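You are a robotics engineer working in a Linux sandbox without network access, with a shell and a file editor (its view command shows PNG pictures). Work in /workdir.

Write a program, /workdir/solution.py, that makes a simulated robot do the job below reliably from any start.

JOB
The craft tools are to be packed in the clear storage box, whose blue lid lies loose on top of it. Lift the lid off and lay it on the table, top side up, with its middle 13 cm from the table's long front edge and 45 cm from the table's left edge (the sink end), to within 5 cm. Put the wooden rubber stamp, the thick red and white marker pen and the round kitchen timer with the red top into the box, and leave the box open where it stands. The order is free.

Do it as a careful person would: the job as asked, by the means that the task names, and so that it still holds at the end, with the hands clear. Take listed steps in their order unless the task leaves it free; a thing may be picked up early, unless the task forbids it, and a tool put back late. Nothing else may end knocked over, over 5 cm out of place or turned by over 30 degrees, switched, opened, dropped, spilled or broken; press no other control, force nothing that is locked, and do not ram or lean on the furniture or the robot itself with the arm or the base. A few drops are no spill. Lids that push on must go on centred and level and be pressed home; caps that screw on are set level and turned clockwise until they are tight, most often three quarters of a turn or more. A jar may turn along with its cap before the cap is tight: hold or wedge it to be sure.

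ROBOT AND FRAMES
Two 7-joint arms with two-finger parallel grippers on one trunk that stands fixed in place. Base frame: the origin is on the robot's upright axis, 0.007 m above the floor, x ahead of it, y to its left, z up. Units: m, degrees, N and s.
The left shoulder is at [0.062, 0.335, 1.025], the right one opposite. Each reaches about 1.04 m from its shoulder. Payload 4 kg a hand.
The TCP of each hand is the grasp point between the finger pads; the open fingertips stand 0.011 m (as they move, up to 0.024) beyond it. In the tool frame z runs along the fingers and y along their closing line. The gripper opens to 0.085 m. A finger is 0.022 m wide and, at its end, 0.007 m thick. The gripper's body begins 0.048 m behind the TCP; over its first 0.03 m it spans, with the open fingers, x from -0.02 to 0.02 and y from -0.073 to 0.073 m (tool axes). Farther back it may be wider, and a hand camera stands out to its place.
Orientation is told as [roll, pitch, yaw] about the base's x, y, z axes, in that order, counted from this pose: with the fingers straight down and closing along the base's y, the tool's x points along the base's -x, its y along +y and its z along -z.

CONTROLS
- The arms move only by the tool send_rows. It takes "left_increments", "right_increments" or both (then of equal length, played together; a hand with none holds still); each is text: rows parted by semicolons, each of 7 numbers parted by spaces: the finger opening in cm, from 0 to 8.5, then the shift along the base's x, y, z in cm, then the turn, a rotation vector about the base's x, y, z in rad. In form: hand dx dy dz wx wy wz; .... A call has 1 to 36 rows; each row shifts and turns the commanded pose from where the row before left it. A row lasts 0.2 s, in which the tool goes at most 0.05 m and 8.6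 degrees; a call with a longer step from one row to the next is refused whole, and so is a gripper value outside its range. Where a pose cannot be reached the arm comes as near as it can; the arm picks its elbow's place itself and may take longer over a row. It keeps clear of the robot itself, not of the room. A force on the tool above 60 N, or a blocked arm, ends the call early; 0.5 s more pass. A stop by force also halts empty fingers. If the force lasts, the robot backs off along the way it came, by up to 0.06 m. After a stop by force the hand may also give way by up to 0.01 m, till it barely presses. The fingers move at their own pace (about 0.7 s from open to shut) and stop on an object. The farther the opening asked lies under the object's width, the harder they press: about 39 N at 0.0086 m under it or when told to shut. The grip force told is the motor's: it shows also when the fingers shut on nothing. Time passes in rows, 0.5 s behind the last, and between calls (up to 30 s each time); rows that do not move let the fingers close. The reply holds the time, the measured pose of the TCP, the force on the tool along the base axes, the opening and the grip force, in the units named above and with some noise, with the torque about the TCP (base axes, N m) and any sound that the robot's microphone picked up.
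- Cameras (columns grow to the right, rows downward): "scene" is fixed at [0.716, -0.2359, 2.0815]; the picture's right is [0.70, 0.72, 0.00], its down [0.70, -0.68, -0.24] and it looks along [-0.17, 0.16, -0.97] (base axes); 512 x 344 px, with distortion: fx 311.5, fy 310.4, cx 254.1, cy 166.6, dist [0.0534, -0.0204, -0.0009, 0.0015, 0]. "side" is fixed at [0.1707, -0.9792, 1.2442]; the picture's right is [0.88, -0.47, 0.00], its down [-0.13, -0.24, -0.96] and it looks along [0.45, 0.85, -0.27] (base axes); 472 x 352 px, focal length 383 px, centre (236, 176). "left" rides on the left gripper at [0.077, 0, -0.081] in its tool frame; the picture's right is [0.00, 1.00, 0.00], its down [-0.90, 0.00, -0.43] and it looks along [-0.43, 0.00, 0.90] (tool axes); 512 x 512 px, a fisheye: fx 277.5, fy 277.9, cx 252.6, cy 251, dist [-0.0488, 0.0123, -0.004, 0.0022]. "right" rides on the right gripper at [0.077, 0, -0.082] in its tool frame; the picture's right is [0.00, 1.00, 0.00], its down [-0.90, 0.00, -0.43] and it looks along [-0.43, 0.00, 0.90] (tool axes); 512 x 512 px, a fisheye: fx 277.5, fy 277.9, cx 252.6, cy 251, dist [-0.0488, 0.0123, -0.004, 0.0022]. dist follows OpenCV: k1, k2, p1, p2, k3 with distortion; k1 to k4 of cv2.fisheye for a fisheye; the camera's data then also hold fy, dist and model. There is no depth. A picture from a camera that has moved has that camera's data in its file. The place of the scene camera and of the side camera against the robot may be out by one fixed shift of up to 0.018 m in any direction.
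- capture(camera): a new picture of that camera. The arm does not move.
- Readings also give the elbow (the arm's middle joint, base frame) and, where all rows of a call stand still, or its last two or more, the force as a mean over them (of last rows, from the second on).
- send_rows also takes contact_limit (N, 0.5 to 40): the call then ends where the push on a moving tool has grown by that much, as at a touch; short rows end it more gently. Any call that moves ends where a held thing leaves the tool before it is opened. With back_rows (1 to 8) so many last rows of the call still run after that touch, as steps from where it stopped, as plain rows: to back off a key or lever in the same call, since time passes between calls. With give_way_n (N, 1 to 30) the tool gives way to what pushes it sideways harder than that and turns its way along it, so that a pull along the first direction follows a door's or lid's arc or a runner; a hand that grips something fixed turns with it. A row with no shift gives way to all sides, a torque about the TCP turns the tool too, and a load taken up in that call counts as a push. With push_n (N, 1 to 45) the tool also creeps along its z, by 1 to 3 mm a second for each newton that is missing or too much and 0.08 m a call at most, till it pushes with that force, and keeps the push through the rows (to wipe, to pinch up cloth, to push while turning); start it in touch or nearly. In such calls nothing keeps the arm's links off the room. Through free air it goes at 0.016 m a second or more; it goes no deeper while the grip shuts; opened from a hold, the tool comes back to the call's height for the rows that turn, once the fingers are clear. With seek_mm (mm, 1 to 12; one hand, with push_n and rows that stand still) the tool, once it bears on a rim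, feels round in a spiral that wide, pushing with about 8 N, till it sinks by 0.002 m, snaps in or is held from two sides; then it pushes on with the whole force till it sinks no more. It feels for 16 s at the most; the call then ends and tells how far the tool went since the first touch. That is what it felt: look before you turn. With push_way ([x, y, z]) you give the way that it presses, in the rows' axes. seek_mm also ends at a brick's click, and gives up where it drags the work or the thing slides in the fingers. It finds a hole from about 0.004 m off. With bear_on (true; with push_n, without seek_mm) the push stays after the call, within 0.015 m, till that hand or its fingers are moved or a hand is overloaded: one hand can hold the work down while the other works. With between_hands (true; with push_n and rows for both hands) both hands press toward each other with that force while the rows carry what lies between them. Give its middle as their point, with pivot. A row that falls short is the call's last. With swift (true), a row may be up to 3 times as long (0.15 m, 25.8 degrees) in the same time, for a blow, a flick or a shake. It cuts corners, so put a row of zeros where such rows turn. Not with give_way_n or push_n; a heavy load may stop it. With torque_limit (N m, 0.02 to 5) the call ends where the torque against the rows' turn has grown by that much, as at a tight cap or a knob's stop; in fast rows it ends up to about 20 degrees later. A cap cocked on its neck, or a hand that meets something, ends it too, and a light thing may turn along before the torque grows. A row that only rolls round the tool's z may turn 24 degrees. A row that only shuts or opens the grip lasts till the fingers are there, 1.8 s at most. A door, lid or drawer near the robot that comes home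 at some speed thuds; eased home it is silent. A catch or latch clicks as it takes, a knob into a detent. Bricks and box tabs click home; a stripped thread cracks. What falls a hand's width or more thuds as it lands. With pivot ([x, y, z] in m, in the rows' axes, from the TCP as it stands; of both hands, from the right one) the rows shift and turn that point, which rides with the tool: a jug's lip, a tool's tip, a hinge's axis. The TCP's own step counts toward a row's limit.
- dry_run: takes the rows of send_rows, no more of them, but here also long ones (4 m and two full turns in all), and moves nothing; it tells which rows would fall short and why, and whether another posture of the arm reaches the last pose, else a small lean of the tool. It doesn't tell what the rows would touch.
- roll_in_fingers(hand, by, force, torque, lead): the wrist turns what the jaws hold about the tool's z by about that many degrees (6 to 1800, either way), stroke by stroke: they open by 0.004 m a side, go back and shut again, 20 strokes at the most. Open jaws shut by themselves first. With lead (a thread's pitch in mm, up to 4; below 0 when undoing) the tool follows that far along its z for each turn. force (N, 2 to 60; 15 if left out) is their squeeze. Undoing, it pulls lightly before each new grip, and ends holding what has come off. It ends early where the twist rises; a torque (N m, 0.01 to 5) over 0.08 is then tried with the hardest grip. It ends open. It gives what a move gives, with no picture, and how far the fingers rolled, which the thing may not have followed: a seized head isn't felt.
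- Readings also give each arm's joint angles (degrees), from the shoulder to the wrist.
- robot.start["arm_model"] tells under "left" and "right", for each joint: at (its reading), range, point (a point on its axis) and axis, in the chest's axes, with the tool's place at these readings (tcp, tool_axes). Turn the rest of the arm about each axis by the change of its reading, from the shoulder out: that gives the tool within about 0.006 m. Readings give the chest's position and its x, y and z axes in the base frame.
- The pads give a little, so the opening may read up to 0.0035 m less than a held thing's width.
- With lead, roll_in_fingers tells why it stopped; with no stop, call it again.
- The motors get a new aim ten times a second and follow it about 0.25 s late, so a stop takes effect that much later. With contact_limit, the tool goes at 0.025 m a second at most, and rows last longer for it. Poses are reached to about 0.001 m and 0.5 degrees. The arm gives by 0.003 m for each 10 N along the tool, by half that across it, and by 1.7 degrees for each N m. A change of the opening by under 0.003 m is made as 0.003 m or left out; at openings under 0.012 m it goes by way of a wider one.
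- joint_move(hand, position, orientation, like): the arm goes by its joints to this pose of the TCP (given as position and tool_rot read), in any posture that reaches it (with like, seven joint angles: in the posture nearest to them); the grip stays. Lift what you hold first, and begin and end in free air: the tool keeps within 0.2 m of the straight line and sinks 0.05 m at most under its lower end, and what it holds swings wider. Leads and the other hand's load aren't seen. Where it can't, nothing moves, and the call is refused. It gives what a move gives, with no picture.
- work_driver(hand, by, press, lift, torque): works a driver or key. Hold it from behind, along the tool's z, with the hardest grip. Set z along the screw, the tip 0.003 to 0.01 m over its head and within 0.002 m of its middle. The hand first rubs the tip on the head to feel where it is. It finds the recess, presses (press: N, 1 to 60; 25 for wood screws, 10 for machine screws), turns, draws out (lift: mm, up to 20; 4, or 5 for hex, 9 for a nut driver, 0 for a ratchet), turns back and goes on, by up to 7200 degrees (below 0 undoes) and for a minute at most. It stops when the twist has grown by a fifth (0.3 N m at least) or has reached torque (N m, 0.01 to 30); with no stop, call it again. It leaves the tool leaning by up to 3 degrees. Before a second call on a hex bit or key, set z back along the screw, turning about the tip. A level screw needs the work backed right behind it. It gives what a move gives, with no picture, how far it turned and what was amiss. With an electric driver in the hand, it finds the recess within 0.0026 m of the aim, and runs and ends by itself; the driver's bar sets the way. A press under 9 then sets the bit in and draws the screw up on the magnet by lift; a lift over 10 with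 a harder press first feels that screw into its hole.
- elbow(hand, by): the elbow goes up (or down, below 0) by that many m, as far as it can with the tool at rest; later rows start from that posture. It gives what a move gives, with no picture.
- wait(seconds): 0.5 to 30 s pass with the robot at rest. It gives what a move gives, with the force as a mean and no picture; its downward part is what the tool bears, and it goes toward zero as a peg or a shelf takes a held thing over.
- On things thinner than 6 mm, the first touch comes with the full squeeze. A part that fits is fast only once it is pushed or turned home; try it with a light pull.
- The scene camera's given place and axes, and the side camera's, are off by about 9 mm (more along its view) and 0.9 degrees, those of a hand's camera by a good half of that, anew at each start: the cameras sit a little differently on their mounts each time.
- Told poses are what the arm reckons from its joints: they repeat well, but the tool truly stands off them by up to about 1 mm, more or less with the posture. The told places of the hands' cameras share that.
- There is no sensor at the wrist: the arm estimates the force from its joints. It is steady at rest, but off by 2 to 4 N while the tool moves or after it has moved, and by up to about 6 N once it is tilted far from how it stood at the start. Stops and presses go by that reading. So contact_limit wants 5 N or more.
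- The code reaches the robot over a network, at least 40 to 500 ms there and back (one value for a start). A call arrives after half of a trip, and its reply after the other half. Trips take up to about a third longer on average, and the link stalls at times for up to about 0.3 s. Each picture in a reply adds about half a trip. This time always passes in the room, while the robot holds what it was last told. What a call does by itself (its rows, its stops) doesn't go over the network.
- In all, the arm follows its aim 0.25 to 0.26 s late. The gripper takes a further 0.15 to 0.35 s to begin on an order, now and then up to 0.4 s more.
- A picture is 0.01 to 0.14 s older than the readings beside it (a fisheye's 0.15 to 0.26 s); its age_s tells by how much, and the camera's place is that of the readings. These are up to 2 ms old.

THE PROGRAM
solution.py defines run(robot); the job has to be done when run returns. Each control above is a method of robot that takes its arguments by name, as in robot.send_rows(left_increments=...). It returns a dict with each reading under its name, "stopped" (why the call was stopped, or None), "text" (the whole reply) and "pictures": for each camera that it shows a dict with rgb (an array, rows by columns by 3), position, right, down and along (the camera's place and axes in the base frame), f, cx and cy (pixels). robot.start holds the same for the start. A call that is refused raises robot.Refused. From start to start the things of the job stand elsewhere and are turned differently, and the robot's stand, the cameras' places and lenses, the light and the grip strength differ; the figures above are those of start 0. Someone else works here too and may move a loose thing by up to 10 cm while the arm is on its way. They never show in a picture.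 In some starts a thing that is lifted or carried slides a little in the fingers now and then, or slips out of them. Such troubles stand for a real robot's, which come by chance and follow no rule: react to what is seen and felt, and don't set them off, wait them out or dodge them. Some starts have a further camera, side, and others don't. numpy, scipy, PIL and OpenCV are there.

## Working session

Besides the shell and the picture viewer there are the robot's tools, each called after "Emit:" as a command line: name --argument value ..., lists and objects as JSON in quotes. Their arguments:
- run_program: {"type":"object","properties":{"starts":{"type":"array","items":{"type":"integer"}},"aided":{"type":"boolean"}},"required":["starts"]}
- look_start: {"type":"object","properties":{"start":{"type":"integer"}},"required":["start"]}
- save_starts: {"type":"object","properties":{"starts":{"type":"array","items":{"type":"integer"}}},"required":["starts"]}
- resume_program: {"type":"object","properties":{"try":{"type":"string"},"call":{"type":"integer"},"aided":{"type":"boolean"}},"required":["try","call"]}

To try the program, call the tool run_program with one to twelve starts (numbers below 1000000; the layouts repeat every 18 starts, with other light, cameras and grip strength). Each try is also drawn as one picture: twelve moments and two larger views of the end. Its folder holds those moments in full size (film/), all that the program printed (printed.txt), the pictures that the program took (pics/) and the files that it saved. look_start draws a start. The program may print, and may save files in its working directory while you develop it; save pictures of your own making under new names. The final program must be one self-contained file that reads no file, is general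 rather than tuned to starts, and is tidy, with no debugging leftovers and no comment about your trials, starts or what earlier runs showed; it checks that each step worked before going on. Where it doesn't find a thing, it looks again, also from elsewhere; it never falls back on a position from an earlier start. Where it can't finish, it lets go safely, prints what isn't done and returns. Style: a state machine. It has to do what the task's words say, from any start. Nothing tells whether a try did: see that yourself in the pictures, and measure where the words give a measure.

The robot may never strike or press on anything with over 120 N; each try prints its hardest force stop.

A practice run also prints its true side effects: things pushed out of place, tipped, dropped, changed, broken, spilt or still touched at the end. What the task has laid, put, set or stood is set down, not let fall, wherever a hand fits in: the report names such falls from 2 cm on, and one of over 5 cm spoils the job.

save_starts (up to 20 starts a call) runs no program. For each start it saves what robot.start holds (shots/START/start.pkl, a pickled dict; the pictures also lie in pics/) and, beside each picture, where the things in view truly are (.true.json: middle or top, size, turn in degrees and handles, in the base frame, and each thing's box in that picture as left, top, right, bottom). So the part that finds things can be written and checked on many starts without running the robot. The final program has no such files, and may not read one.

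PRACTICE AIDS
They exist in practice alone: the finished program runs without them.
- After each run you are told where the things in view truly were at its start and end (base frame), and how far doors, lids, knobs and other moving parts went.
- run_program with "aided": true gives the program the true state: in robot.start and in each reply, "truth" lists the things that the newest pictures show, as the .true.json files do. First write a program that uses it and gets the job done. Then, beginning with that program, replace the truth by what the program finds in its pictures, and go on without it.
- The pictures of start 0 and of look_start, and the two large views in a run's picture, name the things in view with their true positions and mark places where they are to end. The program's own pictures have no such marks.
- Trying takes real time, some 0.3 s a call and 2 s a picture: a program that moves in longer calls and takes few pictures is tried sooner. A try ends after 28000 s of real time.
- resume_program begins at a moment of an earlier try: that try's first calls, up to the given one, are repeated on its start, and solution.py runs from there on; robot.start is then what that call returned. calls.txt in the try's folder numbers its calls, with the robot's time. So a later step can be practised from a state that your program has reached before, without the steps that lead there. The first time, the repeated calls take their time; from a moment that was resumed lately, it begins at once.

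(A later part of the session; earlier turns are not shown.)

```bash
cd /workdir && cat src/g_job.py
```

```text
# ------------------------------------------------------- the state machine

# Places of a hand's camera: in the base frame, from the lid on the box, from the foot of the box.
PARKING = {"left": (0.42, 0.36, 1.35), "right": (0.42, -0.36, 1.35)}
LID_LOOKOUTS = {"right": [(-0.17, -0.25, 0.31), (0.02, -0.48, 0.22)],
                "left": [(-0.17, 0.22, 0.31), (0.04, 0.42, 0.26),
                         (-0.10, 0.70, 0.26), (-0.20, 0.0, 0.31)]}
TOOL_LOOKOUTS = [(-0.08, -0.10, 0.52), (-0.02, -0.32, 0.45), (0.0, -0.56, 0.42)]
SIDESTEPS = [(0, 0, 0), (0.05, -0.04, 0.02), (-0.04, 0.05, 0.02), (0.10, 0.04, 0)]

LEAST_FIT = {"patch": 0.55, "lid": 0.3, "box": 0.05, "table": 0.18,
             "tool from afar": 0.2, "tool": 0.26}
MOST_SETBACKS, MOST_VAIN_LOOKS, MOST_STEPS = 24, 5, 200


class Job:
    """Each state is a method that does one step, checks it and returns the next state."""

    def __init__(self, robot):
        self.robot = robot
        self.left, self.right = Arm(robot, "left"), Arm(robot, "right")
        self.lid = self.box = self.table = None
        self.lid_views, self.lid_grip, self.lid_laid = [], None, False
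        self.loose, self.packed, self.doubted = {}, {}, []
        self.handled, self.over_box = set(), set()
        self.tool = self.take = self.put = self.first_views = None
        self.setbacks = self.vain_looks = 0

    def run(self):
        state = self.find_lid
        for _ in range(MOST_STEPS):
            state = self.step(state)
            if state is None or self.setbacks > MOST_SETBACKS or self.vain_looks > MOST_VAIN_LOOKS:
                break
        if state is not None:
            self.step(self.recover)
        self.report()

    def step(self, state):
        try:
            return state()
        except (Setback, self.robot.Refused) as setback:
            print("Setback in %s: %s" % (state.__name__, setback))
            self.setbacks += 1
            self.vain_looks += state in (self.find_lid, self.survey, self.slide_lid,
                                         self.find_tools, self.choose_tool)
            return self.recover

    def report(self):
        undone = [] if self.lid_laid else ["the lid does not lie at its place"]
        undone += ["the %s was not set down in the box" % name for name in RESTS
                   if name not in self.packed]
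        print("Not done: %s." % "; ".join(undone) if undone else "The job is done.")

    def lookout(self, arm, eye):
        """The pose for a look from about there; it changes with every look in vain."""
        return viewpoint(arm.hand, np.add(eye, SIDESTEPS[self.vain_looks % len(SIDESTEPS)]))

    def tour(self, arm, eyes):
        """Takes a picture from about each of these places."""
        arm.swing_to(self.lookout(arm, eyes[0]))
        shots = [arm.shot()]
        for eye in eyes[1:]:
            arm.go(self.lookout(arm, eye), slack=0.15)
            shots.append(arm.shot())
        return shots

    def recover(self):
        """Frees the hand that was at work, and takes up the job by looking again."""
        if self.lid_laid:
            from_middle = to_local(self.box, self.right.pose.point)
            if self.tool and rectangle_distance(from_middle, *BOX_HALF, BOX_CORNER) < 0.05:
                self.over_box.add(self.tool.name)
            self.right.withdraw(RELEASE_GAP)
            return self.find_tools
        self.left.withdraw(GRIP_GAP)
        for arm in (self.right, self.left):
            arm.swing_to(self.lookout(arm, PARKING[arm.hand]))
        return self.find_lid

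    # ---- the lid

    def find_lid(self):
        """Spots the lid from afar, on the box or on the table."""
        views = [View(self.robot.capture(camera="scene")["pictures"]["scene"])]
        if self.setbacks:
            views += [self.left.look(), self.right.look()]
        heights = [USUAL_TABLE_HEIGHT + BOX_HEIGHT]
        if self.table is not None:
            heights = [self.table[2], self.table[2] + BOX_HEIGHT]
        places = grid(np.arange(0.3, 0.9, 0.02), np.arange(-0.5, 0.8, 0.02), heights,
                      spread(84 * DEG, 12 * DEG))
        self.lid, fit = max((spot_lid(view, places) for view in views), key=lambda spot: spot[1])
        require_fit(fit, "patch", "the lid")
        return self.survey if self.lid[2] == heights[-1] else self.slide_lid

    def survey(self):
        """Measures the cameras' mounts, the lid, the box and the table from several sides."""
        views = []
        for arm in (self.right, self.left):
            shots = self.tour(arm, self.lid[:3] + LID_LOOKOUTS[arm.hand])
            arm.mount = find_mount(shots[:3])
            views += [hand_view(shot, arm.mount) for shot in shots]
        self.lid_views = sorted(views, key=lambda view: abs(view.eye[1] - self.lid[1]))[:3]
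        lid, fit = fit_lid(self.lid_views, self.lid)
        require_fit(fit, "lid", "the lid")
        box, fit = fit_box([view.without(solid=lid_solid(lid)) for view in self.lid_views],
                           lid - [0, 0, BOX_HEIGHT, 0])
        require_fit(fit, "box", "the box")
        both = np.vstack([lid_solid(lid), box_solid(box)])
        table, fit = fit_table([view.without(solid=both) for view in views], box)
        require_fit(fit, "table", "the table's edges")
        self.lid, self.box, self.table = lid, box, table
        return self.reach_lid

    def reach_lid(self):
        """Brings the left hand before the lid's near end and measures the lid from there."""
        arm, views = self.left, []
        self.lid_grip = choose_lid_hold(self.lid)
        arm.swing_to(Pose(np.array([0.45, 0.06, self.lid[2] + 0.18]), level(0)), wrist_back=True)
        for room in (0, 0.005, 0.01, 0.02, 0.03, 0.04, 0.05):
            before = roomy_lid_hold(self.lid, *self.lid_grip, -0.02, 25 * DEG, room)
            way = way_round_shoulder(arm.aim, shifted(before, 0.1 * UP), 4)
            way += [shifted(before, 0.07 * UP), before]
            if arm.can_follow(way):
                break
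        arm.empty_way = [arm.aim] + way
        for stretch in (way[:-1], way[-1:]):
            arm.follow(stretch, GENTLE_STEP)
            views.append(arm.look())
            lid, fit = fit_lid(views, self.lid, 0.1, 0)
            require(fit > LEAST_FIT["lid"] and np.linalg.norm((lid - self.lid)[:3]) < 0.015,
                    "the lid is not where it was")
        self.lid = fit_lid(views + self.lid_views, self.lid, 0.012, 0.009)[0]
        self.box[2] = self.table[2] = self.lid[2] - BOX_HEIGHT
        return self.draw_lid

    def draw_lid(self):
        """Draws the lid out as far as the lower finger needs to get under it."""
        arm = self.left
        overhang = LID_HALF[0] - BOX_HALF[0] + to_local(self.lid, self.box[:3])[0]
        lack = finger_depth(self.lid_grip[1]) + 0.008 - overhang
        if lack > 0.002:
            drawn = np.r_[to_base(self.lid, [-lack, 0, 0]), self.lid[3]]
            pinch = roomy_lid_hold(drawn, *self.lid_grip, 0.002)
            arm.follow([moved_along(pinch, drawn, self.lid)], 0.012)
            arm.set_opening(0)
            require(arm.holding, "the fingers missed the lid's edge")
            arm.follow([pinch], 0.008)
            arm.empty_way[-3:] = [moved_along(pose, self.lid, drawn) for pose in arm.empty_way[-3:]]
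            self.lid = drawn
            arm.set_opening(LID_OPENING)
        return self.grip_lid

    def grip_lid(self):
        arm = self.left
        depths = np.linspace(0.003, full_depth(self.lid_grip[1]), 3)
        way = [roomy_lid_hold(self.lid, *self.lid_grip, depth) for depth in depths]
        arm.empty_way += way
        for stretch in (way[:1], way[1:]):
            arm.follow(stretch, 0.01)
        arm.set_opening(0)
        require(arm.holding and arm.opening < LID_HEIGHT + 0.01, "the fingers missed the lid")
        return self.carry_lid

    def carry_lid(self):
        """Lifts the lid, takes it round the box and lowers it on to the table."""
        arm, hold = self.left, self.left.aim
        rest = choose_lid_rest(self.table, self.box, self.lid, hold)
        end = shifted(moved_along(hold, self.lid, rest), -LID_RAISE * UP)
        clear = shifted(hold, [max(0.05 - wrist_of(hold)[0], 0), 0,
                               lid_sag(self.lid_grip[1]) + 0.035])
        beside = shifted(end, [0, 0.035, 0.21])
        lift = [hold, shifted(hold, 0.05 * UP), clear]
        across = way_round_shoulder(clear, raised(beside, clear.point[2]))
        down = [beside, shifted(end, 0.14 * UP), shifted(end, 0.04 * UP), end]
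        arm.load_way = lift + across + down
        arm.follow(lift, 0.012)
        arm.follow(across + down[:2], 0.03, 5 * DEG)
        arm.follow(down[2:3], 0.01)
        require(arm.holding, "the lid slipped out of the hand")
        arm.lower_along([end], 0.015, force=10)
        self.lid = rest
        return self.leave_lid

    def leave_lid(self):
        """Lets go of the lid on the table and backs away to where the camera sees all of it."""
        arm, back = self.left, backed_off(self.left.aim)
        aside = shifted(back, [0, 0.08, 0.08])
        heading = np.arctan2(aside.axes[1, 2], aside.axes[0, 2])
        above = Pose(aside.point + 0.21 * UP, level(heading, 45 * DEG))
        arm.empty_way, arm.load_way = [arm.aim, back, aside, above], []
        arm.set_opening(LID_OPENING)
        arm.follow([back], 0.015)
        arm.follow([aside, above])
        return self.check_lid

    def measure_lid(self):
        """Fits the lid on the table anew; returns the way from its middle to the goal."""
        self.lid, fit = fit_lid([self.left.look()], self.lid, 0.1, 0)
        require_fit(fit, "lid", "the lid on the table")
        return to_base(self.table, LID_GOAL) - self.lid[:3]

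    def check_lid(self):
        self.lid_laid = False
        require(np.linalg.norm(self.measure_lid()) < LID_SLACK, "the lid lies off its place")
        self.lid_laid, self.vain_looks = True, 0
        return None if len(self.packed) == len(RESTS) else self.find_tools

    def slide_lid(self):
        """Slides a lid that lies on the table to its place, under the shut fingertips."""
        arm = self.left
        arm.go(self.lookout(arm, self.lid[:3] + [-0.03, 0, 0.48]), slack=0.1)
        way = self.measure_lid()
        if np.linalg.norm(way) >= LID_SLACK:
            top = self.lid[:3] + (LID_HEIGHT + tip_length(0)) * UP
            touch = leaned_to_reach("left", Pose(top, downward(0.0)))
            above = leaned_to_reach("left", raised(touch, self.table[2] + TRAVEL_HEIGHT))
            arm.set_opening(0)
            arm.go(above, shifted(touch, 0.02 * UP))
            require(arm.feel_along([shifted(touch, -0.015 * UP)]), "the fingers missed the lid")
            arm.press_along([shifted(arm.pose, way + [0, 0.015, 0])])
            arm.go(shifted(arm.pose, 0.05 * UP), leaned_to_reach("left", shifted(above, way)))
            arm.set_opening(WIDE_OPEN)
            self.lid[:3] += way
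            arm.go(self.lookout(arm, self.lid[:3] + [-0.03, 0.1, 0.48]))
        return self.check_lid

    # ---- the tools

    def table_points(self, front, back):
        """Points of the table to the right of the box, between two distances from its edge."""
        box_y = to_local(self.table, self.box[:3])[1]
        points = to_base(self.table, grid(np.arange(front, back, 0.006),
                                          np.arange(front - TABLE_LENGTH, box_y, 0.006), [0]))
        return points[~in_box(self.box, points)]

    def of_table(self, view):
        bare = self.table_points(0.02, BARE_DEPTH - 0.02)
        return view.without(solid=box_solid(self.box)).against(bare)

    def of_box(self, view):
        return view.against(floor_points(self.box))

    def boxed(self, thing):
        return in_box(self.box, thing.place[:3])

    def others(self, thing):
        return [other for other in [*self.loose.values(), *self.packed.values()]
                if other.name != thing.name]

    def credit(self, thing):
        """A fit, lessened where another tool lies or where a closer look showed nothing."""
        rivals = self.others(thing) + [other for other in self.doubted if other.name == thing.name]
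        off_table = to_local(self.table, thing.place[:3])[0] < -0.01
        return thing.fit - 0.12 * (off_table + sum(thing.overlaps(other) for other in rivals))

    def sightings(self, name, views):
        """Where a tool may be: as it was left or, once things were upset, as it has fallen."""
        outside = [self.of_table(view) for view in views[1:]]
        depth = BARE_DEPTH + 0.02 + 0.1 * min(self.vain_looks, 2)
        things = candidates(outside, name, self.table_points(-0.03, depth))
        if self.handled - set(self.packed) or self.vain_looks:
            things += fallen_candidates(outside, name, self.table_points(-0.01, 2 * BARE_DEPTH))
        things = [thing for thing in things if not self.boxed(thing)]
        if name in self.over_box:
            inside = fallen_candidates([self.of_box(views[0])], name, floor_points(self.box))
            things += filter(self.boxed, inside)
        return things

    def find_tools(self):
        """Looks over the box and the table for the tools that are still to be packed."""
        missing = [name for name in RESTS if name not in self.packed]
        if not missing:
            return self.check_lid
        shots = self.tour(self.right, self.box[:3] + TOOL_LOOKOUTS)
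        views = [hand_view(shot, self.right.mount) for shot in shots]
        box, fit = fit_box(views[:2], self.box, 0.11)
        require_fit(fit, "box", "the box")
        self.box, self.loose, self.first_views = box, {}, self.first_views or views
        views = [view.since(first, box[2] + 0.01) for view, first in zip(views, self.first_views)]
        for name in missing:
            best = max(self.sightings(name, views), key=self.credit, default=None)
            if best and self.credit(best) > LEAST_FIT["tool from afar"]:
                self.loose[name] = best
        require(self.loose, "the %s could not be made out" % " and the ".join(missing))
        return self.choose_tool

    def choose_tool(self):
        """Picks the tool nearest to the box that leaves the hand enough room, or the roomiest."""
        plans = []
        for tool in sorted(self.loose.values(), key=lambda tool: -tool.place[1]):
            take = choose_take(tool, self.box, self.others(tool))
            plans += [(tool, take)] if take and take.room > -0.006 else []
            if take and take.room > 0.012:
                break
        require(plans, "the hand cannot get at the " + " or the ".join(self.loose))
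        self.tool, self.take = max(plans, key=lambda plan: plan[1].room)
        return self.reach_tool

    def reach_tool(self):
        """Comes down over the tool and measures it from there."""
        arm, tool, take = self.right, self.tool, self.take
        arm.swing_to(take.high)
        views = [arm.look()]
        arm.empty_way = way_through("right", [take.high, take.near])
        arm.follow(arm.empty_way[1:])
        views = list(map(self.of_box if self.boxed(tool) else self.of_table, views + [arm.look()]))
        rests = RESTS[tool.name] if self.setbacks else [tool.rest]
        seen = fit_thing(views, tool.name, tool.place[:3], 0.025, rests)
        if seen.fit < LEAST_FIT["tool"]:
            self.doubted.append(tool)
            raise Setback("the %s is not where it seemed to be" % tool.name)
        change = np.r_[(seen.place - tool.place)[:3], wrap(seen.place[3] - tool.place[3], np.pi)]
        self.tool = self.loose[tool.name] = seen
        if seen.rest is not tool.rest or np.linalg.norm(change * [1, 1, 1, 0.06]) > 0.02:
            arm.go(take.high)
            return self.choose_tool
        end, near = (moved_along(pose, tool.place, tool.place + change)
                     for pose in (take.end, take.near))
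        self.take = take._replace(end=end, near=leaned_to_reach("right", near))
        return self.grip_tool

    def grip_tool(self):
        arm, tool, take = self.right, self.tool, self.take
        self.handled.add(tool.name)
        arm.empty_way[-1:] = [take.near, take.end]
        arm.asked_opening = min(tool.rest.width + GRIP_GAP, WIDE_OPEN)
        arm.follow([take.near])
        if arm.feel_along([take.end]):
            require(arm.gap_to(take.end) < 0.01, "the fingers struck on something")
            arm.follow([shifted(arm.aim, 0.006 * UP)])
        arm.set_opening(0)
        require(abs(arm.opening - tool.rest.width + 0.002) < 0.008,
                "the fingers missed the %s" % tool.name)
        self.vain_looks = 0
        return self.carry_tool

    def ways_to_box(self, hold):
        """The low and the high part of the way from the grip to above the tool's place."""
        tool, take, put = self.tool, self.take, self.put
        if self.boxed(tool):
            return [hold, take.near], way_through("right", [take.near, take.high, put.high])
        lifts = [CLUTTER_HEIGHT]
        if to_local(self.table, tool.balls()[:, :3])[:, 0].max() < BARE_DEPTH:
            lifts.append(tool.rest.balls[:, 2:].sum(1).max() - tool.rest.tip_height + 0.01)
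        return plan_carry(tool, hold, put, self.box, self.others(tool), lifts)

    def carry_tool(self):
        """Takes the tool low over the table to the box, and up over the rim."""
        arm, tool, hold = self.right, self.tool, self.right.aim
        self.put = plan_put(tool, hold, self.box, self.others(tool))
        require(self.put, "the box is out of reach")
        low, over = self.ways_to_box(hold)
        arm.load_way = low + over
        for way, step in ((low, GENTLE_STEP), (over, FULL_STEP)):
            arm.follow(way[1:], step)
            require(arm.holding, "the %s slipped out of the hand" % tool.name)
        self.tool = tool.carried(hold, self.put.end)
        return self.set_tool_down

    def set_tool_down(self):
        """Lowers the tool into the box till it bears, lets go, and sees that it stayed there."""
        arm, tool, put = self.right, self.tool, self.put
        down = way_through("right", [put.high, put.near, put.end])
        arm.load_way += down[1:]
        arm.lower_along(down + [shifted(put.end, -BOX_FILLING * UP)], BOX_FILLING + LONGEST_SLIDE)
        arm.empty_way, arm.load_way = down, []
        arm.set_opening(max(arm.opening, tool.rest.width) + RELEASE_GAP)
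        arm.follow([put.near], GENTLE_STEP)
        view = self.of_box(arm.look())
        arm.go(put.high)
        arm.set_opening(WIDE_OPEN)
        seen = fit_thing([view], tool.name, tool.place[:3], 0.04, RESTS[tool.name])
        require(seen.fit > LEAST_FIT["tool from afar"],
                "the %s is not where it was set down" % tool.name)
        self.packed[tool.name] = seen
        return self.find_tools


def require_fit(fit, kind, what):
    require(fit > LEAST_FIT[kind], "%s could not be made out" % what)


def run(robot):
    Job(robot).run()
```

```bash
cd /workdir && cat src/e_arm.py src/f_plan.py
```

```text
# -------------------------------------------------------------------- arms

def raised(pose, height):
    """The same pose at another height."""
    return Pose(np.r_[pose.point[:2], height], pose.axes)


def shifted(pose, shift):
    return Pose(pose.point + shift, pose.axes)


def stacked(poses):
    return Pose(*map(np.array, zip(*poses)))


def in_steps(stops, step, swing):
    """Poses that lead from stop to stop, by no more than that shift and that turn at a time."""
    poses = []
    for start, goal in zip(stops, stops[1:]):
        shift, twist = goal.point - start.point, turn_between(start.axes, goal.axes)
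        count = int(max(np.linalg.norm(shift) / step, np.linalg.norm(twist) / swing)) + 1
        poses += [Pose(start.point + part * shift, turn(part * twist) @ start.axes)
                  for part in np.arange(1, count + 1) / count]
    return poses


def way_through(hand, stops):
    """A way through poses with the fingers down, on which the camera never faces the robot."""
    def split(pose):
        spin = np.arctan2(pose.axes[1, 0], pose.axes[0, 0])
        return np.r_[pose.point, spin, turn_between(downward(0.0), yawed(-spin) @ pose.axes)]

    way = stops[:1]
    for start, goal in zip(stops, stops[1:]):
        change = split(goal) - split(start)
        count = int(max(np.linalg.norm(change[:3]) / FULL_STEP, abs(change[3]) / (16 * DEG))) + 1
        for values in np.linspace(split(start), split(goal), count + 1)[1:-1]:
            axes = yawed(values[3]) @ turn(values[4:]) @ downward(0.0)
            way.append(leaned_to_reach(hand, Pose(values[:3], axes)))
        way.append(goal)
    return way


def viewpoint(hand, eye):
    """A pose from which the hand's camera looks down from about the given place."""
    axes = downward(0.0, 22 * DEG)
    eye = np.r_[max(eye[0], NEAREST_EYE), eye[1:]]
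    return leaned_to_reach(hand, Pose(eye - axes @ CAMERA_PLACE, axes))


class Arm:
    """Moves one arm and takes the pictures of its camera.

    empty_way leads the hand between free air and its work; load_way leads on from its grip.
    """

    def __init__(self, robot, hand):
        self.robot, self.hand, self.readings = robot, hand, robot.start
        self.aim, self.asked_opening = self.pose, WIDE_OPEN
        self.mount = np.zeros(4)
        self.empty_way, self.load_way = [], []

    @property
    def pose(self):
        angles = Rotation.from_euler("xyz", self.readings[self.hand + "_tool_rot"], degrees=True)
        return Pose(np.array(self.readings[self.hand + "_position"], float),
                    angles.as_matrix() @ FINGERS_DOWN)

    @property
    def opening(self):
        return self.readings[self.hand + "_opening"]

    @property
    def holding(self):
        return (self.asked_opening == 0 and self.opening > 0.005
                and self.readings[self.hand + "_grasp_force"] > 8)

    def gap_to(self, pose):
        """How far the hand is from a pose; a turn counts as it shows at a tenth of a metre."""
        return max(np.linalg.norm(self.pose.point - pose.point),
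                   0.1 * np.linalg.norm(turn_between(self.pose.axes, pose.axes)))

    def _increments(self, poses):
        rows = [[100 * self.asked_opening, *100 * (pose.point - last.point),
                 *turn_between(last.axes, pose.axes)] for last, pose in zip([self.aim, *poses], poses)]
        text = "; ".join(" ".join("%.5f" % number for number in row) for row in rows)
        return {self.hand + "_increments": text}

    def _send(self, poses, **options):
        """Plays a row for each pose, as far as the arm gets; returns why it was stopped."""
        for first in range(0, len(poses), 36):
            part = poses[first:first + 36]
            self.readings = self.robot.send_rows(**self._increments(part), **options)
            if self.readings["stopped"] or "out of reach" in self.readings["text"]:
                self.aim = self.pose
                break
            self.aim = part[-1]
        stopped = self.readings["stopped"] or ""
        require("left the tool" not in stopped, "the %s hand lost what it held" % self.hand)
        return stopped

    def can_follow(self, poses):
        return "fall short" not in self.robot.dry_run(**self._increments(poses))["text"]

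    def follow(self, poses, step=FULL_STEP, swing=8 * DEG, slack=0.02):
        """Goes through the poses in free air and comes to rest at the last."""
        goal = poses[-1]
        stopped = self._send(in_steps([self.aim, *poses, goal], step, swing))
        if not stopped and not self.holding and 0.003 < self.gap_to(goal) < 0.02:
            self.aim = self.pose
            stopped = self._send(in_steps([self.aim, goal, goal], step, swing))
        require(not stopped, stopped)
        require(self.gap_to(goal) < slack, "the %s hand fell short of its goal" % self.hand)

    def go(self, *goals, slack=0.02):
        self.follow(way_through(self.hand, [self.aim, *goals])[1:], slack=slack)

    def feel_along(self, poses, force=8):
        """Goes slowly through the poses; tells whether something stopped the hand."""
        return bool(self._send(in_steps([self.aim, *poses], 0.005, 2 * DEG), contact_limit=force))

    def lower_along(self, poses, slack, force=8):
        """Feels its way down; a touch too far from the end counts only if it is felt again."""
        for _ in range(2):
            self.feel_along(poses, force)
            if self.gap_to(poses[-1]) < slack:
                return
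            poses = [pose for pose in poses[:-1] if pose.point[2] < self.aim.point[2]] + poses[-1:]
        raise Setback("something is in the way of the %s hand" % self.hand)

    def press_along(self, poses, force=10):
        """Goes through the poses while the fingertips press on what is under them."""
        stopped = self._send(in_steps([self.aim, *poses], 0.01, 2 * DEG), push_n=force)
        self.aim = self.pose
        require(not stopped, stopped)

    def swing_to(self, pose, wrist_back=False):
        """Goes by the joints to a pose high above the table, and brings the elbow up."""
        angles = Rotation.from_matrix(pose.axes @ FINGERS_DOWN).as_euler("xyz", degrees=True)
        self.readings = self.robot.joint_move(
            hand=self.hand, position=pose.point.tolist(), orientation=angles.tolist(),
            like=(posture(self.hand, pose, wrist_back) / DEG).tolist())
        self.aim, self.empty_way = self.pose, []
        require(self.gap_to(pose) < 0.02, "the %s arm did not get into its posture" % self.hand)

    def set_opening(self, opening):
        self.asked_opening = min(opening, WIDE_OPEN)
        self._send([self.aim] * 2)

    def index_on(self, way):
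        return int(np.argmin([self.gap_to(pose) for pose in way]))

    def put_back(self):
        """Sets a load down where it was taken or, if that way is barred, on what is under it."""
        self.feel_along(self.load_way[self.index_on(self.load_way)::-1], force=12)
        if self.gap_to(self.load_way[0]) < LONGEST_SLIDE:
            self.load_way = []
        else:
            self.feel_along([shifted(self.aim, -TRAVEL_HEIGHT * UP)])

    def withdraw(self, gap):
        """Puts any load back, opens by that gap and follows its way up into free air."""
        if self.holding and self.load_way:
            self.put_back()
        self.set_opening(self.opening + gap)
        way = self.load_way or self.empty_way
        if way:
            here, heights = self.index_on(way), stacked(way).point[:, 2]
            tops = np.flatnonzero(heights > heights.max() - 0.005)
            top = tops[np.abs(tops - here).argmin()]
            self.follow(way[here:top + 1] or way[top:here + 1][::-1], GENTLE_STEP, slack=0.05)
        self.empty_way, self.load_way = [], []
        self.set_opening(WIDE_OPEN)

    def shot(self):
        picture = self.robot.capture(camera=self.hand)["pictures"][self.hand]
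        return Shot(picture, self.pose, self.opening)

    def look(self):
        return hand_view(self.shot(), self.mount)


# ------------------------------------------------------- plans for the lid

def wrist_room(pose):
    """How much room the left wrist has from the robot's own shoulders, post and plate."""
    wrist = wrist_of(pose)
    rooms = [np.linalg.norm(wrist - SHOULDER["left"]) - 0.26,
             np.linalg.norm(wrist[:2] - SHOULDER["right"][:2]) - 0.155,
             wrist[0] - np.interp(wrist[1], [-0.08, -0.04, 0.3, 0.5], [-0.005, 0.025, 0.025, -0.3])]
    if wrist[2] < 0.88:
        rooms.append(max(wrist[0] - 0.21, wrist[1] - 0.53))
    if wrist[1] < 0:
        rooms.append(0.5 * (111 * DEG - posture("left", pose)[5]))
    return min(rooms)


def lid_hold(lid, aside, slant, depth, dip=0.0):
    """The left hand at the lid's near end, with the TCP that deep past the edge."""
    point = to_base(lid, [depth - LID_HALF[0], aside, LID_HEIGHT / 2 + LID_RAISE])
    return Pose(point, level(lid[3] + slant, dip))


def full_depth(slant):
    """The depth at which the lid's edge all but meets the palm; only then is it held level."""
    return 0.048 * np.cos(slant) - 0.02 * abs(np.sin(slant)) - 0.004


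def finger_depth(slant):
    """How far the fingertips reach past the lid's edge in a full grip."""
    return full_depth(slant) + 0.022 * np.cos(slant) + 0.011 * abs(np.sin(slant))


def lid_sag(slant):
    """How far the lid's far end can sag, till its panel rests on the lower fingertip."""
    return 2 * LID_HALF[0] * np.sin(np.arctan2(0.02, finger_depth(slant)))


def roomy_lid_hold(lid, aside, slant, depth, dip=0.0, room=0.0):
    """The nearest pose at that depth that leaves the wrist so much room."""
    changes = grid(spread(0.2, 0.01), spread(40 * DEG, 2 * DEG))
    for change in sorted(changes, key=lambda change: np.hypot(*change * [1, 0.3])):
        pose = lid_hold(lid, aside + change[0], slant + change[1], depth, dip)
        if wrist_room(pose) >= room:
            return pose
    raise Setback("the lid is too near to the robot")


def choose_lid_hold(lid):
    """Where along the near end, and at what slant, the hand takes the lid."""
    def cost(choice):
        aside, slant = choice
        room = wrist_room(lid_hold(lid, aside, slant, full_depth(slant)))
        lever = aside * np.cos(slant) + 0.17 * np.sin(slant)
        return 100 * max(0.005 - room, 0) + abs(slant) + 8 * abs(lever)
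    return min(grid(spread(0.07, 0.01), spread(40 * DEG, 2 * DEG)), key=cost)


def moved_along(pose, start, end):
    """The pose of a hand whose load has gone from one place to another."""
    return Pose(to_base(end, to_local(start, pose.point)), yawed(end[3] - start[3]) @ pose.axes)


def backed_off(pose):
    return shifted(pose, -0.085 * pose.axes[:, 2])


def choose_lid_rest(table, box, lid, hold):
    """A place at the goal that leaves room for the lid, the lower finger and the wrist."""
    outline = rounded_rectangle(*LID_HALF, LID_CORNER)[0]

    def place(choice):
        return np.r_[to_base(table, LID_GOAL + [*choice[:2], 0]), table[3] + choice[2]]

    def cost(choice):
        pose = moved_along(hold, lid, place(choice))
        to_box = rectangle_distance(to_local(box, to_base(place(choice), outline)),
                                    *BOX_HALF, BOX_CORNER).min()
        to_table = -to_local(table, pose.point + 0.026 * pose.axes[:, 2])[0]
        room = min(map(wrist_room, (pose, backed_off(pose), shifted(pose, 0.14 * UP))))
        lacks = np.maximum([0.02 - to_box, 0.02 - to_table, -room], 0)
        return lacks @ [3, 2, 10] + np.hypot(*choice[:2]) + 0.02 * abs(choice[2])

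    choices = grid([-0.012, -0.02], [0, 0.008, 0.016, 0.024], np.arange(-60, -3, 2) * DEG)
    return place(min(choices, key=cost))


def way_round_shoulder(start, goal, count=12):
    """Poses of the level left hand on which its wrist passes in front of the shoulder."""
    poses, twist = [], turn_between(start.axes, goal.axes)
    for part in np.arange(1, count) / count:
        axes = turn(part * twist) @ start.axes
        wrist = (1 - part) * wrist_of(start) + part * wrist_of(goal) - SHOULDER["left"]
        lacking = 0.27 ** 2 - wrist[1] ** 2 - wrist[2] ** 2
        if lacking > 0:
            wrist[0] = max(wrist[0], np.sqrt(lacking))
        poses.append(Pose(SHOULDER["left"] + wrist + HAND_LENGTH * axes[:, 2], axes))
    return poses + [goal]


# ----------------------------------------------------- plans for the tools

Approach = namedtuple("Approach", "cost room end near high")


def box_distance(box, points):
    """Distance to the walls and the rim of the box, from inside or outside."""
    local = to_local(box, points)
    height = local[..., 2]
    aside = rectangle_distance(local, *BOX_HALF, BOX_CORNER)
    inset = np.interp(height, [0, BOX_HEIGHT], BOX_WALL_INSET)
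    wall = np.hypot(aside + inset, np.maximum(height - BOX_HEIGHT, 0)) - 0.004
    rim = np.hypot(aside + 0.007, height - BOX_HEIGHT + 0.008) - 0.010
    return np.minimum(wall, rim)


def free_room(poses, balls, box, others):
    """For each of many poses, the least gap from the balls to the box and the other things."""
    centres = poses.point[:, None] + balls[:, :3] @ poses.axes.transpose(0, 2, 1)
    gaps = box_distance(box, centres)
    for thing in others:
        for ball in thing.balls():
            gaps = np.minimum(gaps, np.linalg.norm(centres - ball[:3], axis=-1) - ball[3])
    return (gaps - balls[:, 3]).min(1)


def best_approach(ends, costs, balls, box, others, drift):
    """The best of many end poses of the right hand, with a way down to it from above the rim."""
    wrists = wrist_of(ends) - SHOULDER["right"]
    spins = np.arctan2(ends.axes[:, 1, 0], ends.axes[:, 0, 0])
    rolls = np.abs(spins - np.arctan2(wrists[:, 1], wrists[:, 0]))
    usable = ((np.linalg.norm(wrists, axis=1) < FULL_REACH - 0.004)
              & (np.maximum(rolls, np.abs(spins)) < 150 * DEG))
    if not usable.any():
        return None
    ends = Pose(ends.point[usable], ends.axes[usable])
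    near = ends.point + NEAR_HEIGHT * UP
    high = ends.point * [1, 1, 0] + drift + (box[2] + TRAVEL_HEIGHT) * UP
    points = [ends.point + (near - ends.point) * part for part in (0.33, 0.67, 1)]
    points += [near + (high - near) * part for part in np.arange(1, 7) / 6]
    way = [ends] + [leaned_to_reach("right", Pose(point, ends.axes)) for point in points]
    room = np.min([free_room(poses, balls, box, others) for poses in way], 0)
    costs = costs[usable] + 0.1 * rolls[usable] + 4 * np.exp(-room / 0.01)
    best = costs.argmin()
    stops = [Pose(poses.point[best], poses.axes[best]) for poses in (way[0], way[3], way[-1])]
    return Approach(costs[best], room[best], *stops)


def grip_pose(thing, axes):
    """The pose in which the fingers, standing that way, close on the thing."""
    rest = thing.rest
    lowest = 0.011 * abs(axes[2, 0]) + (rest.width / 2 + 0.012) * abs(axes[2, 1])
    beyond = (rest.grip[2] - rest.tip_height - lowest) / -axes[2, 2]
    return Pose(to_base(thing.place, rest.grip) + (beyond - tip_length(rest.width)) * axes[:, 2], axes)


def plan_take(thing, lean, box, others):
    """How the right hand, leaning that way, comes down on the thing."""
    rest = thing.rest
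    spins = np.arange(0, 360, 10) * DEG if rest.any_way else thing.place[3] + np.array([0, np.pi])
    ends = stacked([grip_pose(thing, downward(spin, *lean)) for spin in spins])
    costs = np.full(len(spins), 1.5 * lean[0] ** 2 + 3 * abs(lean[1]) + 15 * lean[1] ** 2)
    local = to_local(box, thing.place[:3])
    away = unit(np.r_[local[:2] - np.clip(local[:2], -0.85 * BOX_HALF, 0.85 * BOX_HALF), 0])
    off_box = away * max(0.13 - rectangle_distance(local, *BOX_HALF, BOX_CORNER), 0)
    off_edge = np.array([np.clip(-local[0], 0, 0.07), 0, 0])
    balls = hand_balls(min(rest.width + GRIP_GAP, WIDE_OPEN))
    return best_approach(ends, costs, balls, box, others, yawed(box[3]) @ (off_box + off_edge))


def load_balls(thing, hold):
    """Balls, in the tool frame, that cover the hand and the thing which it took in that pose."""
    balls = thing.balls()
    balls[:, :3] = (balls[:, :3] - hold.point) @ hold.axes
    return np.vstack([balls, hand_balls(min(thing.rest.width + RELEASE_GAP, WIDE_OPEN))])


def plan_put(thing, hold, box, others, step=0.015):
    """Where in the box the thing, taken in that pose, is set down."""
    balls = thing.balls()
    middle = np.r_[balls[:, :2].mean(0), thing.place[2]]
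    choices = grid(spread(0.045, step), spread(0.09, step), np.arange(0, 360, 20) * DEG)
    spots = to_base(box, np.c_[choices[:, :2], np.full(len(choices), BOX_FILLING)])
    turns = yawed(choices[:, 2])
    ends = Pose(spots + turns @ (hold.point - middle), turns @ hold.axes)
    lying = spots[:, None] + (balls[:, :3] - middle) @ turns.transpose(0, 2, 1)
    outside = rectangle_distance(to_local(box, lying), *BOX_FLOOR_HALF, 0).max(1)
    costs = 60 * np.maximum(outside, 0) + 8 * np.abs(choices[:, :2] - BOX_SLOTS[thing.name]).sum(1)
    return best_approach(ends, costs, load_balls(thing, hold), box, others, np.zeros(3))


def plan_carry(thing, hold, put, box, others, lifts):
    """Two ways: low over the table to a free spot beside the box, and from there over the rim."""
    balls, hang = load_balls(thing, hold), hold.point[2] - thing.place[2]

    def beside(aside, gap, height, axes):
        point = to_base(box, [aside, -BOX_HALF[1] - gap, hang + height])
        return leaned_to_reach("right", Pose(point, axes))

    def ways(choice):
        aside, gap, top_gap, lift = choice
        lifted = leaned_to_reach("right", shifted(hold, lift * UP))
        foot, spun = (beside(aside, gap, lift, pose.axes) for pose in (hold, put.end))
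        top = beside(aside, top_gap, BOX_HEIGHT + 0.045, put.end.axes)
        return (way_through("right", [hold, lifted, foot, spun]),
                way_through("right", [spun, top, put.high]))

    def cost(choice):
        low, over = ways(choice)
        room = free_room(stacked(in_steps(low + over, 0.025, np.inf)), balls, box, others)
        return np.exp(-room / 0.008).sum() + np.abs(choice) @ [3, 2, 4, 4]

    choices = grid([0, -0.04, 0.04], np.arange(0.1, 0.23, 0.03), [0.06, 0.08, 0.11], lifts)
    return ways(min(choices, key=cost))


def choose_take(thing, box, others):
    """The way of taking the thing that serves best both on the table and in the box."""
    leans = grid([0, 10, 20, 30, -10, -20], [0, -7, 7, -14, 14]) * DEG
    takes = filter(None, (plan_take(thing, lean, box, others) for lean in leans))
    best, least = None, np.inf
    for take in sorted(takes, key=lambda plan: plan.cost):
        put = take.cost < least and plan_put(thing, take.end, box, others, step=0.045)
        if put and take.cost + put.cost < least:
            best, least = take, take.cost + put.cost
    return best
```

```bash
cd /workdir && cat src/c2_rr.py src/c3_tools.py src/d_find.py src/d2_things.py; cat dev/build.sh dev/spy.py dev/slips.sh
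```

```text
def rounded_rectangle(half_x, half_y, radius, spacing=0.008):
    """Points, tangents and outward normals round a level rectangle with round corners."""
    points, normals = [], []
    for quarter in range(4):
        out, along = ((half_x, half_y), (half_y, half_x))[quarter % 2]
        side = np.arange(radius - along, along - radius, spacing)
        arc = yawed(np.arange(0, np.pi / 2, spacing / radius))[..., 0]
        corner = [out - radius, along - radius, 0] + radius * arc
        axes = yawed(quarter * np.pi / 2).T
        points.append(np.vstack([grid([out], side, [0]), corner]) @ axes)
        normals.append(np.vstack([grid([1], 0 * side, [0]), arc]) @ axes)
    normals = np.vstack(normals)
    return np.vstack(points), np.cross(UP, normals), normals


Part = namedtuple("Part", "points colour")
Rest = namedtuple("Rest", "parts balls grip width tip_height any_way")


def turned_part(colour, profile):
    """A round part, from its heights and radii in millimetres."""
    ring = yawed(np.arange(0, 360, 12) * DEG)[..., 0]
    points = np.vstack([height * UP + radius * ring for height, radius in profile])
    return Part(points / 1000, colour)


def resting(shape, tilt, grip, width, tip_height, roll=0):
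    """One way in which a shape can stand or lie, and where on its axis it is then gripped."""
    parts, balls = shape
    axes = turn([0, tilt * DEG, 0]) @ yawed(roll * DEG)
    lowest = min((part.points @ axes[2]).min() for part in parts)
    pose = Pose(-np.r_[grip * axes[:2, 2], lowest], axes)
    return Rest([Part(part.points @ axes.T + pose.point, part.colour) for part in parts],
                balls_at(pose, np.array(balls) / 1000), pose.point + grip * axes[:, 2],
                width, tip_height, any_way=tilt % 180 == 0)


# Each shape stands along z: its convex parts, and balls (in millimetres) that cover it.
MARKER = ([turned_part("red", [(0, 7.5), (7, 8)]),
           turned_part("white", [(7, 8.5), (84, 8.5)]),
           turned_part("red", [(85, 9), (135, 9)])],
          [(0, 0, height, 12) for height in np.linspace(9, 126, 9)])
TIMER = ([turned_part("plain", [(0, 27), (4, 31), (35, 31)]),
          turned_part("plain", [(36, 31.5), (50, 31.5)]),
          turned_part("red", [(50, 31), (53, 30), (58, 26), (62, 18)])],
         [(0, 0, 20, 36), (0, 0, 38, 34)])
STAMP = ([Part(grid([-28, 28], [-12, 12], [0, 4]) / 1000, "red"),
          Part(grid([-31, 31], [-15, 15], [4, 20]) / 1000, "plain"),
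          Part(grid([-31, 31], [-15, 15], [19.5, 20]) / 1000, "plain"),
          turned_part("plain", [(20, 9), (36, 7.5)]),
          turned_part("plain", [(38, 8), (52, 12), (62, 13.5), (70, 12), (76, 8), (78, 3)])],
         [(-18, 0, 11, 21), (18, 0, 11, 21), (0, 0, 40, 13), (0, 0, 64, 15)])

# The ways in which each tool can rest, the usual one first.
RESTS = {
    "marker pen": [resting(MARKER, 90, 0.068, 0.018, 0.002)],
    "kitchen timer": [resting(TIMER, 0, 0.022, 0.062, 0.006),
                      resting(TIMER, 50, 0.022, 0.062, 0.008),
                      resting(TIMER, 90, 0.022, 0.062, 0.008),
                      resting(TIMER, 135, 0.024, 0.062, 0.012),
                      resting(TIMER, 180, 0.018, 0.062, 0.022)],
    "rubber stamp": [resting(STAMP, 0, 0.062, 0.027, 0.032),
                     resting(STAMP, 92, 0.013, 0.062, 0.003, roll=90),
                     resting(STAMP, 90, 0.013, 0.030, 0.008),
                     resting(STAMP, 114, 0.013, 0.030, 0.008)],
}


class Thing(namedtuple("Thing", "name rest place fit")):
    """A tool at a place; fit tells how well the pictures bear that out."""

    def balls(self):
        return balls_at(Pose(self.place[:3], yawed(self.place[3])), self.rest.balls)

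    def overlaps(self, other):
        mine, theirs = self.balls()[:, None], other.balls()
        gaps = np.linalg.norm(mine[..., :2] - theirs[:, :2], axis=-1)
        return (gaps < 0.6 * (mine[..., 3] + theirs[:, 3])).any()

    def carried(self, start, end):
        """The tool after the hand that holds it has gone from one pose to another."""
        twist = turn_between(start.axes, end.axes)[2]
        point = end.point + yawed(twist) @ (self.place[:3] - start.point)
        return self._replace(place=np.r_[point, self.place[3] + twist])


# ------------------------------------------- finding lid, box and table

def slab_outline(half, corner):
    return rounded_rectangle(*(half - 0.001), corner, 0.015)


def slab_trace(view, places, half, corner, low, high):
    """The silhouette of a level slab with round corners, seen from above."""
    points, tangents, normals = placed(places, *slab_outline(half, corner))
    facing = ((view.eye - points) * normals).sum(-1, keepdims=True) > 0
    return view.trace(points + np.where(facing, low, high) * UP, tangents)


def lid_solid(lid):
    outline = to_base(lid, rounded_rectangle(*LID_HALF, LID_CORNER)[0])
    return np.vstack([outline, outline + LID_HEIGHT * UP])


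def box_solid(box):
    rim, _, outward = rounded_rectangle(*BOX_HALF, BOX_CORNER)
    return to_base(box, np.vstack([rim + BOX_HEIGHT * UP, rim - BOX_WALL_INSET[0] * outward]))


def in_box(box, points):
    """Whether points lie, seen from above, within the foot of the box."""
    return rectangle_distance(to_local(box, points), *BOX_HALF, BOX_CORNER) < -BOX_WALL_INSET[0]


def floor_points(box):
    """Points on top of what lies in the box."""
    return to_base(box, grid(spread(0.095, 0.006), spread(0.15, 0.006), [BOX_FILLING]))


def spot_lid(view, places):
    """The one of many places where a blue patch is most like the lid, and how much so."""
    inside = grid(spread(0.17, 0.085), spread(0.12, 0.06), [LID_HEIGHT])
    outside = rounded_rectangle(*(LID_HALF + 0.025), LID_CORNER, 0.08)[0] + LID_HEIGHT * UP
    values = (view.colour("blue", placed(places, inside)[0]).mean(1)
              - view.colour("blue", placed(places, outside)[0]).mean(1))
    return places[values.argmax()], values.max() / 2


def fit_lid(views, guess, reach=0.04, rise=0.03):
    """The lid's place near a guess, and how well its outline fits; near edges count most."""
    outline = to_base(guess, slab_outline(LID_HALF, LID_CORNER)[0])
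    weights = np.array([1 / ((outline - view.eye) ** 2).sum(1) for view in views])

    def score(places, blur):
        total = 0
        for view, weight in zip(views, weights):
            trace = slab_trace(view, places, LID_HALF, LID_CORNER, 0, LID_HEIGHT - 0.0015)
            total += (trace.match(blur) + trace.step("blue", 2 + 3 * blur)) @ weight / 2
        return total / weights.sum()

    steps = np.array([1, 1, 1, 4]) * min(reach / 4, 0.01)
    changes = grid(*map(spread, (reach, reach, rise, 2 * reach), steps))
    return search(score, guess + changes, 0.4 * steps * [1, 1, rise > 0, 1])


def fit_box(views, guess, reach=0.06):
    """The box's place near a guess, and how well its rim fits."""
    def score(places, blur):
        total = 0
        for view in views:
            trace = slab_trace(view, places, BOX_HALF, BOX_CORNER, BOX_HEIGHT - 0.009, BOX_HEIGHT)
            total += (trace.match(blur) - 0.5 * trace.match(blur, aside=4 + blur)).mean(1)
        return total / len(views)

    changes = grid(spread(reach, 0.006), spread(reach, 0.006), [0], spread(2 * reach, 0.03))
    return search(score, guess + changes, [0.002, 0.002, 0, 0.01])


def fit_table(views, box):
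    """The table's front left corner, and how well the weaker of the two edges fits."""
    def match(views, places, segment, blur):
        edge = placed(places, *strokes([segment], 60))
        seen = np.array([view.sees(edge[0]).mean(1) for view in views]) + 1e-6
        found = np.array([view.trace(*edge).match(blur).mean(1) for view in views]) / seen
        return np.exp((seen * np.log(np.maximum(found, 0.03))).sum(0) / seen.sum(0))

    def front(places, blur):
        return match(views, places, [(0, -0.6, 0), (0, 0.7, 0)], blur)

    def left(ways, blur):
        corners = np.c_[to_base(edge, ways * [0, 1, 0]), np.full(len(ways), edge[3])]
        leftmost = sorted(views, key=lambda view: view.eye[1])[-3:]
        return match(leftmost, corners, [(0.01, 0, 0), (0.7, 0, 0)], blur)

    changes = grid(np.arange(-0.3, -0.06, 0.004), [0], [0], spread(20 * DEG, 0.7 * DEG))
    edge, front_fit = search(front, box + changes, [0.002, 0, 0, 0.005], tries=5)
    way, left_fit = search(left, grid(np.arange(0.55, 1.2, 0.003)), [0.002], tries=5)
    return np.r_[to_base(edge, [0, way[0], 0]), edge[3]], min(front_fit, left_fit)


# ------------------------------------------------------- finding the tools

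def silhouette(view, rest, place):
    """Pixels on the visible outlines of the parts, the way along each, and the colour inside."""
    parts = [Part(to_base(place, part.points), part.colour) for part in rest.parts]
    parts.sort(key=lambda part: np.linalg.norm(part.points.mean(0) - view.eye))
    found, nearer = [], []
    for points, colour in parts:
        hull = cv2.convexHull(view.project(points).astype(np.float32), clockwise=True)[:, 0]
        sides = np.roll(hull, -1, 0) - hull
        lengths = np.linalg.norm(sides, axis=1) + 1e-9
        ends = np.cumsum(lengths)
        girth = ends[-1] * np.linalg.norm(points[0] - view.eye) / view.focal[0]
        count = int(np.clip(girth / 0.006, 16 if colour == "red" else 4, 60))
        marks = (np.arange(count) + 0.5) * ends[-1] / count
        side = np.searchsorted(ends, marks)
        pixels = hull[side] + sides[side] * (1 - (ends[side] - marks) / lengths[side])[:, None]
        shown = np.ones(count, bool)
        for corners, outward in nearer:
            shown &= ((pixels[:, None] - corners) * outward).sum(-1).max(1) > 1
        found.append((pixels[shown], sides[side[shown]], np.full(shown.sum(), colour)))
        nearer.append((hull, unit(sides)[:, ::-1] * [-1, 1]))
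    return [np.concatenate(column) for column in zip(*found)]


def outline_fit(view, rest, places, blur):
    """For near places of one yaw, how well a tool's outline fits, and how much of it is seen."""
    pixels, ways, colours = silhouette(view, rest, places.mean(0))
    shifts = view.project(places[:, :3] + rest.balls[:, 2].mean() * UP)
    trace = Trace(view, pixels + (shifts - shifts.mean(0))[:, None], ways)
    values, seen = trace.match(blur), trace.seen()
    for colour in set(colours):
        part = colours == colour
        edge = Trace(view, trace.pixels[:, part], ways[part])
        if colour == "plain":
            inside = read(view.maps[colour], edge.pixels - 2 * edge.right)
            values[:, part] = 1.5 * values[:, part] * inside + (inside - seen[:, part]) / 2
        else:
            values[:, part] = (values[:, part] + edge.step(colour, 2 + blur)) / 2
    crosswise = np.abs(trace.right @ [trace.right[:, 0], trace.right[:, 1]]) < 0.7
    weakest = (values @ crosswise / np.maximum(crosswise.sum(0), 1)).min(1)
    return (values.mean(1) + weakest) / 2, seen.mean(1)


def likeness(views, rest, places, blur):
    """For many places near each other, how well the views show a tool that rests there."""
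    weights = np.array([1 / np.sum((places[:, :3].mean(0) - view.eye) ** 2) for view in views])
    values = np.zeros(len(places))
    for yaw in np.unique(places[:, 3]):
        rows = places[:, 3] == yaw
        fits = [outline_fit(view, rest, places[rows], blur) for view in views]
        fit, seen = np.average(fits, 0, weights)
        values[rows] = fit / np.maximum(seen, 0.3 + 0.5 / len(views))
    return values


def fit_thing(views, name, spot, reach, rests):
    """The tool as it fits best within reach of a spot."""
    things = []
    for rest in rests:
        size = np.linalg.norm(rest.balls[:, :2], axis=1).max()
        turn_step = 0 if size < 0.001 else min(0.008 / size, 15 * DEG)
        yaws = np.arange(0, np.pi * (2 - rest.any_way), turn_step) if turn_step else [0]
        changes = grid(yaws, [0], spread(reach, 0.005), spread(reach, 0.005))[:, ::-1]
        fit = search(partial(likeness, views, rest), np.r_[spot, 0] + changes,
                     [0.002, 0.002, 0, turn_step / 3])
        things.append(Thing(name, rest, *fit))
    return max(things, key=lambda thing: thing.fit)


def hint_map(view, colour):
    """Where a view has small red patches, new outlines or, on wood, edges that run all ways."""
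    blurred = ndimage.gaussian_filter
    if colour == "red":
        return blurred(view.maps["red"], 3) - blurred(view.maps["red"], 20)
    if colour == "new":
        return blurred(np.abs(view.edges(1)) * view.maps["new"], 8) * blurred(view.maps["new"], 6)
    field = view.edges(1) * cv2.erode(view.maps["plain"], np.ones((5, 5)))
    field = field * np.abs(field)
    return np.sqrt(np.maximum(blurred(np.abs(field), 10) - np.abs(blurred(field, 10)), 0))


def likely_spots(views, points, colour, height, count):
    """Those of the points over which, at that height, the hints of a colour are strongest."""
    marks = points + height * UP
    total = sum(read(hint_map(view, colour) * view.clear, view.project(marks)) for view in views)
    values = total / np.maximum(sum(view.sees(marks) for view in views), 0.4 + 0.4 * len(views))
    spots = []
    while len(spots) < count and values.max() > 0.04:
        spots.append(points[values.argmax()])
        values[np.linalg.norm(points - spots[-1], axis=1) < 0.045] = 0
    return spots


def candidates(views, name, points):
    """The tool in its usual rest, as it fits at each likely spot among the points."""
    rest = RESTS[name][0]
    middle = rest.parts[-1].points.mean(0)
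    if rest.parts[-1].colour == "red":
        spots = likely_spots(views, points, "red", middle[2], 6)
    else:
        spots = likely_spots(views, points, "plain", 0.025, 12)
    reach = max(0.03, np.hypot(*middle[:2]) + 0.01)
    return [fit_thing(views, name, spot, reach, [rest]) for spot in spots]


def fallen_candidates(views, name, points):
    """The tool in any rest, as it fits where something has come to lie among the points."""
    things = []
    for spot in likely_spots(views, points, "new", 0.02, 7):
        thing = fit_thing(views, name, spot, 0.04, RESTS[name])
        new = np.mean([view.colour("new", thing.balls()[:, :3]) for view in views])
        things.append(thing._replace(fit=thing.fit * ramp(new, -1, 0.3)))
    return things


cd /workdir; cat src/a_base.py src/b_view.py src/c_sizes.py src/c2_rr.py src/c3_tools.py src/d_find.py src/d2_things.py src/e_arm.py src/f_plan.py src/g_job.py "$@" > solution.py
python -c "import solution"; python -m pyflakes solution.py 2>/dev/null; wc -l solution.py


import pickle,time,traceback
np.set_printoptions(precision=4,suppress=True,linewidth=200)
LINES=[]
def say(*a): LINES.append(' '.join(map(str,a)))
class Spy:
    def __init__(s,r): s.r=r; s.start=r.start; s.Refused=r.Refused; s.read=dict(r.start); s.log=[]; s.tag='start'; s.n=0; s.watch='box lid'
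    def __getattr__(s,name):
        def call(**kw):
            s.n+=1; rep=getattr(s.r,name)(**kw); s.read.update(rep)
            if name=='capture':
                c=kw['camera']; s.log.append(dict(tag=s.tag,n=s.n,camera=c,picture=rep['pictures'][c],truth=rep.get('truth'),read={k:v for k,v in s.read.items() if k.startswith(c)})); say('  ',s.n,'capture',c,'#%d'%(len(s.log)-1))
            elif name!='dry_run':
                h=kw.get('hand') or ('left' if 'left_increments' in kw else 'right')
                t={t['name']:t for t in rep.get('truth',[])}.get(s.watch,{})
                say('  ',s.n,h[0],rep['time_s'],rep[h+'_position'],'F',rep[h+'_wrist_force'],rep[h+'_opening'],rep[h+'_grasp_force'],*[t.get(k,'') for k in('centre','yaw','tilt')],(rep['stopped'] or '')[:70],rep.get('heard') or '',*[v for k,v in rep.items() if 'out of reach' in k],np.round(rep[h+'_joint angles']).astype(int) if name=='joint_move' or 'out of reach' in rep['text'] else '')
            return rep
        return call
def _wrap(name,show):
    f=globals()[name]
    def g(*a,**k):
        t=time.time(); r=f(*a,**k); say('   >',name,show(r),'%.1fs'%(time.time()-t)); return r
    globals()[name]=g
def _th(t): return '%s r%d %s %.2f'%(t.name[:3],[r is t.rest for r in RESTS[t.name]].index(True),t.place.round(3),t.fit)
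for _n in('spot_lid','fit_lid','fit_box','fit_table'): _wrap(_n,lambda r:'%s %.2f'%r)
for _n in('find_mount','choose_lid_hold','choose_lid_rest'): _wrap(_n,str)
for _n in('candidates','fallen_candidates'): _wrap(_n,lambda r:[_th(t) for t in sorted(r,key=lambda t:-t.fit)[:3]])
_wrap('choose_take',lambda r:r and 'cost %.2f room %.3f %s'%(r.cost,r.room,r.end.axes[:,2].round(2)))
class SpyJob(Job):
    def step(self,state):
        self.robot.tag=state.__name__; self.robot.watch=self.tool.name if self.lid_laid and self.tool else 'box lid'
        say('STATE',state.__name__,_th(self.tool) if self.tool and 'tool' in state.__name__ and 'find' not in state.__name__ else '',[_th(t) for t in self.packed.values()] if state.__name__=='find_tools' else '')
        n=self.setbacks; nxt=Job.step(self,state)
        if self.setbacks>n: say('SETBACK')
        if state.__name__=='carry_tool' and self.put: say('   put room %.3f cost %.2f'%(self.put.room,self.put.cost))
        return nxt
def run(robot):
    r=Spy(robot); j=SpyJob(r)
    try: j.run()
    except Exception: print(traceback.format_exc())
    finally:
        open('trace.txt','w').write('\n'.join(LINES)+'\n')
        pickle.dump(dict(log=r.log,start=r.start,mounts=dict(left=j.left.mount,right=j.right.mount),box=j.box,table=j.table,lid=j.lid),open('log.pkl','wb'))
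for d in runs/$1_*; do grep -v "STATE\|  > \|capture" $d/trace.txt | grep -B1 "left the tool" | grep -v "^--" | sed "s/^ */${d#runs/*_start}: /; s/(right hand).*the tool[^\[]*//; s/F \[[^]]*\]//" | cut -c1-150; done
```

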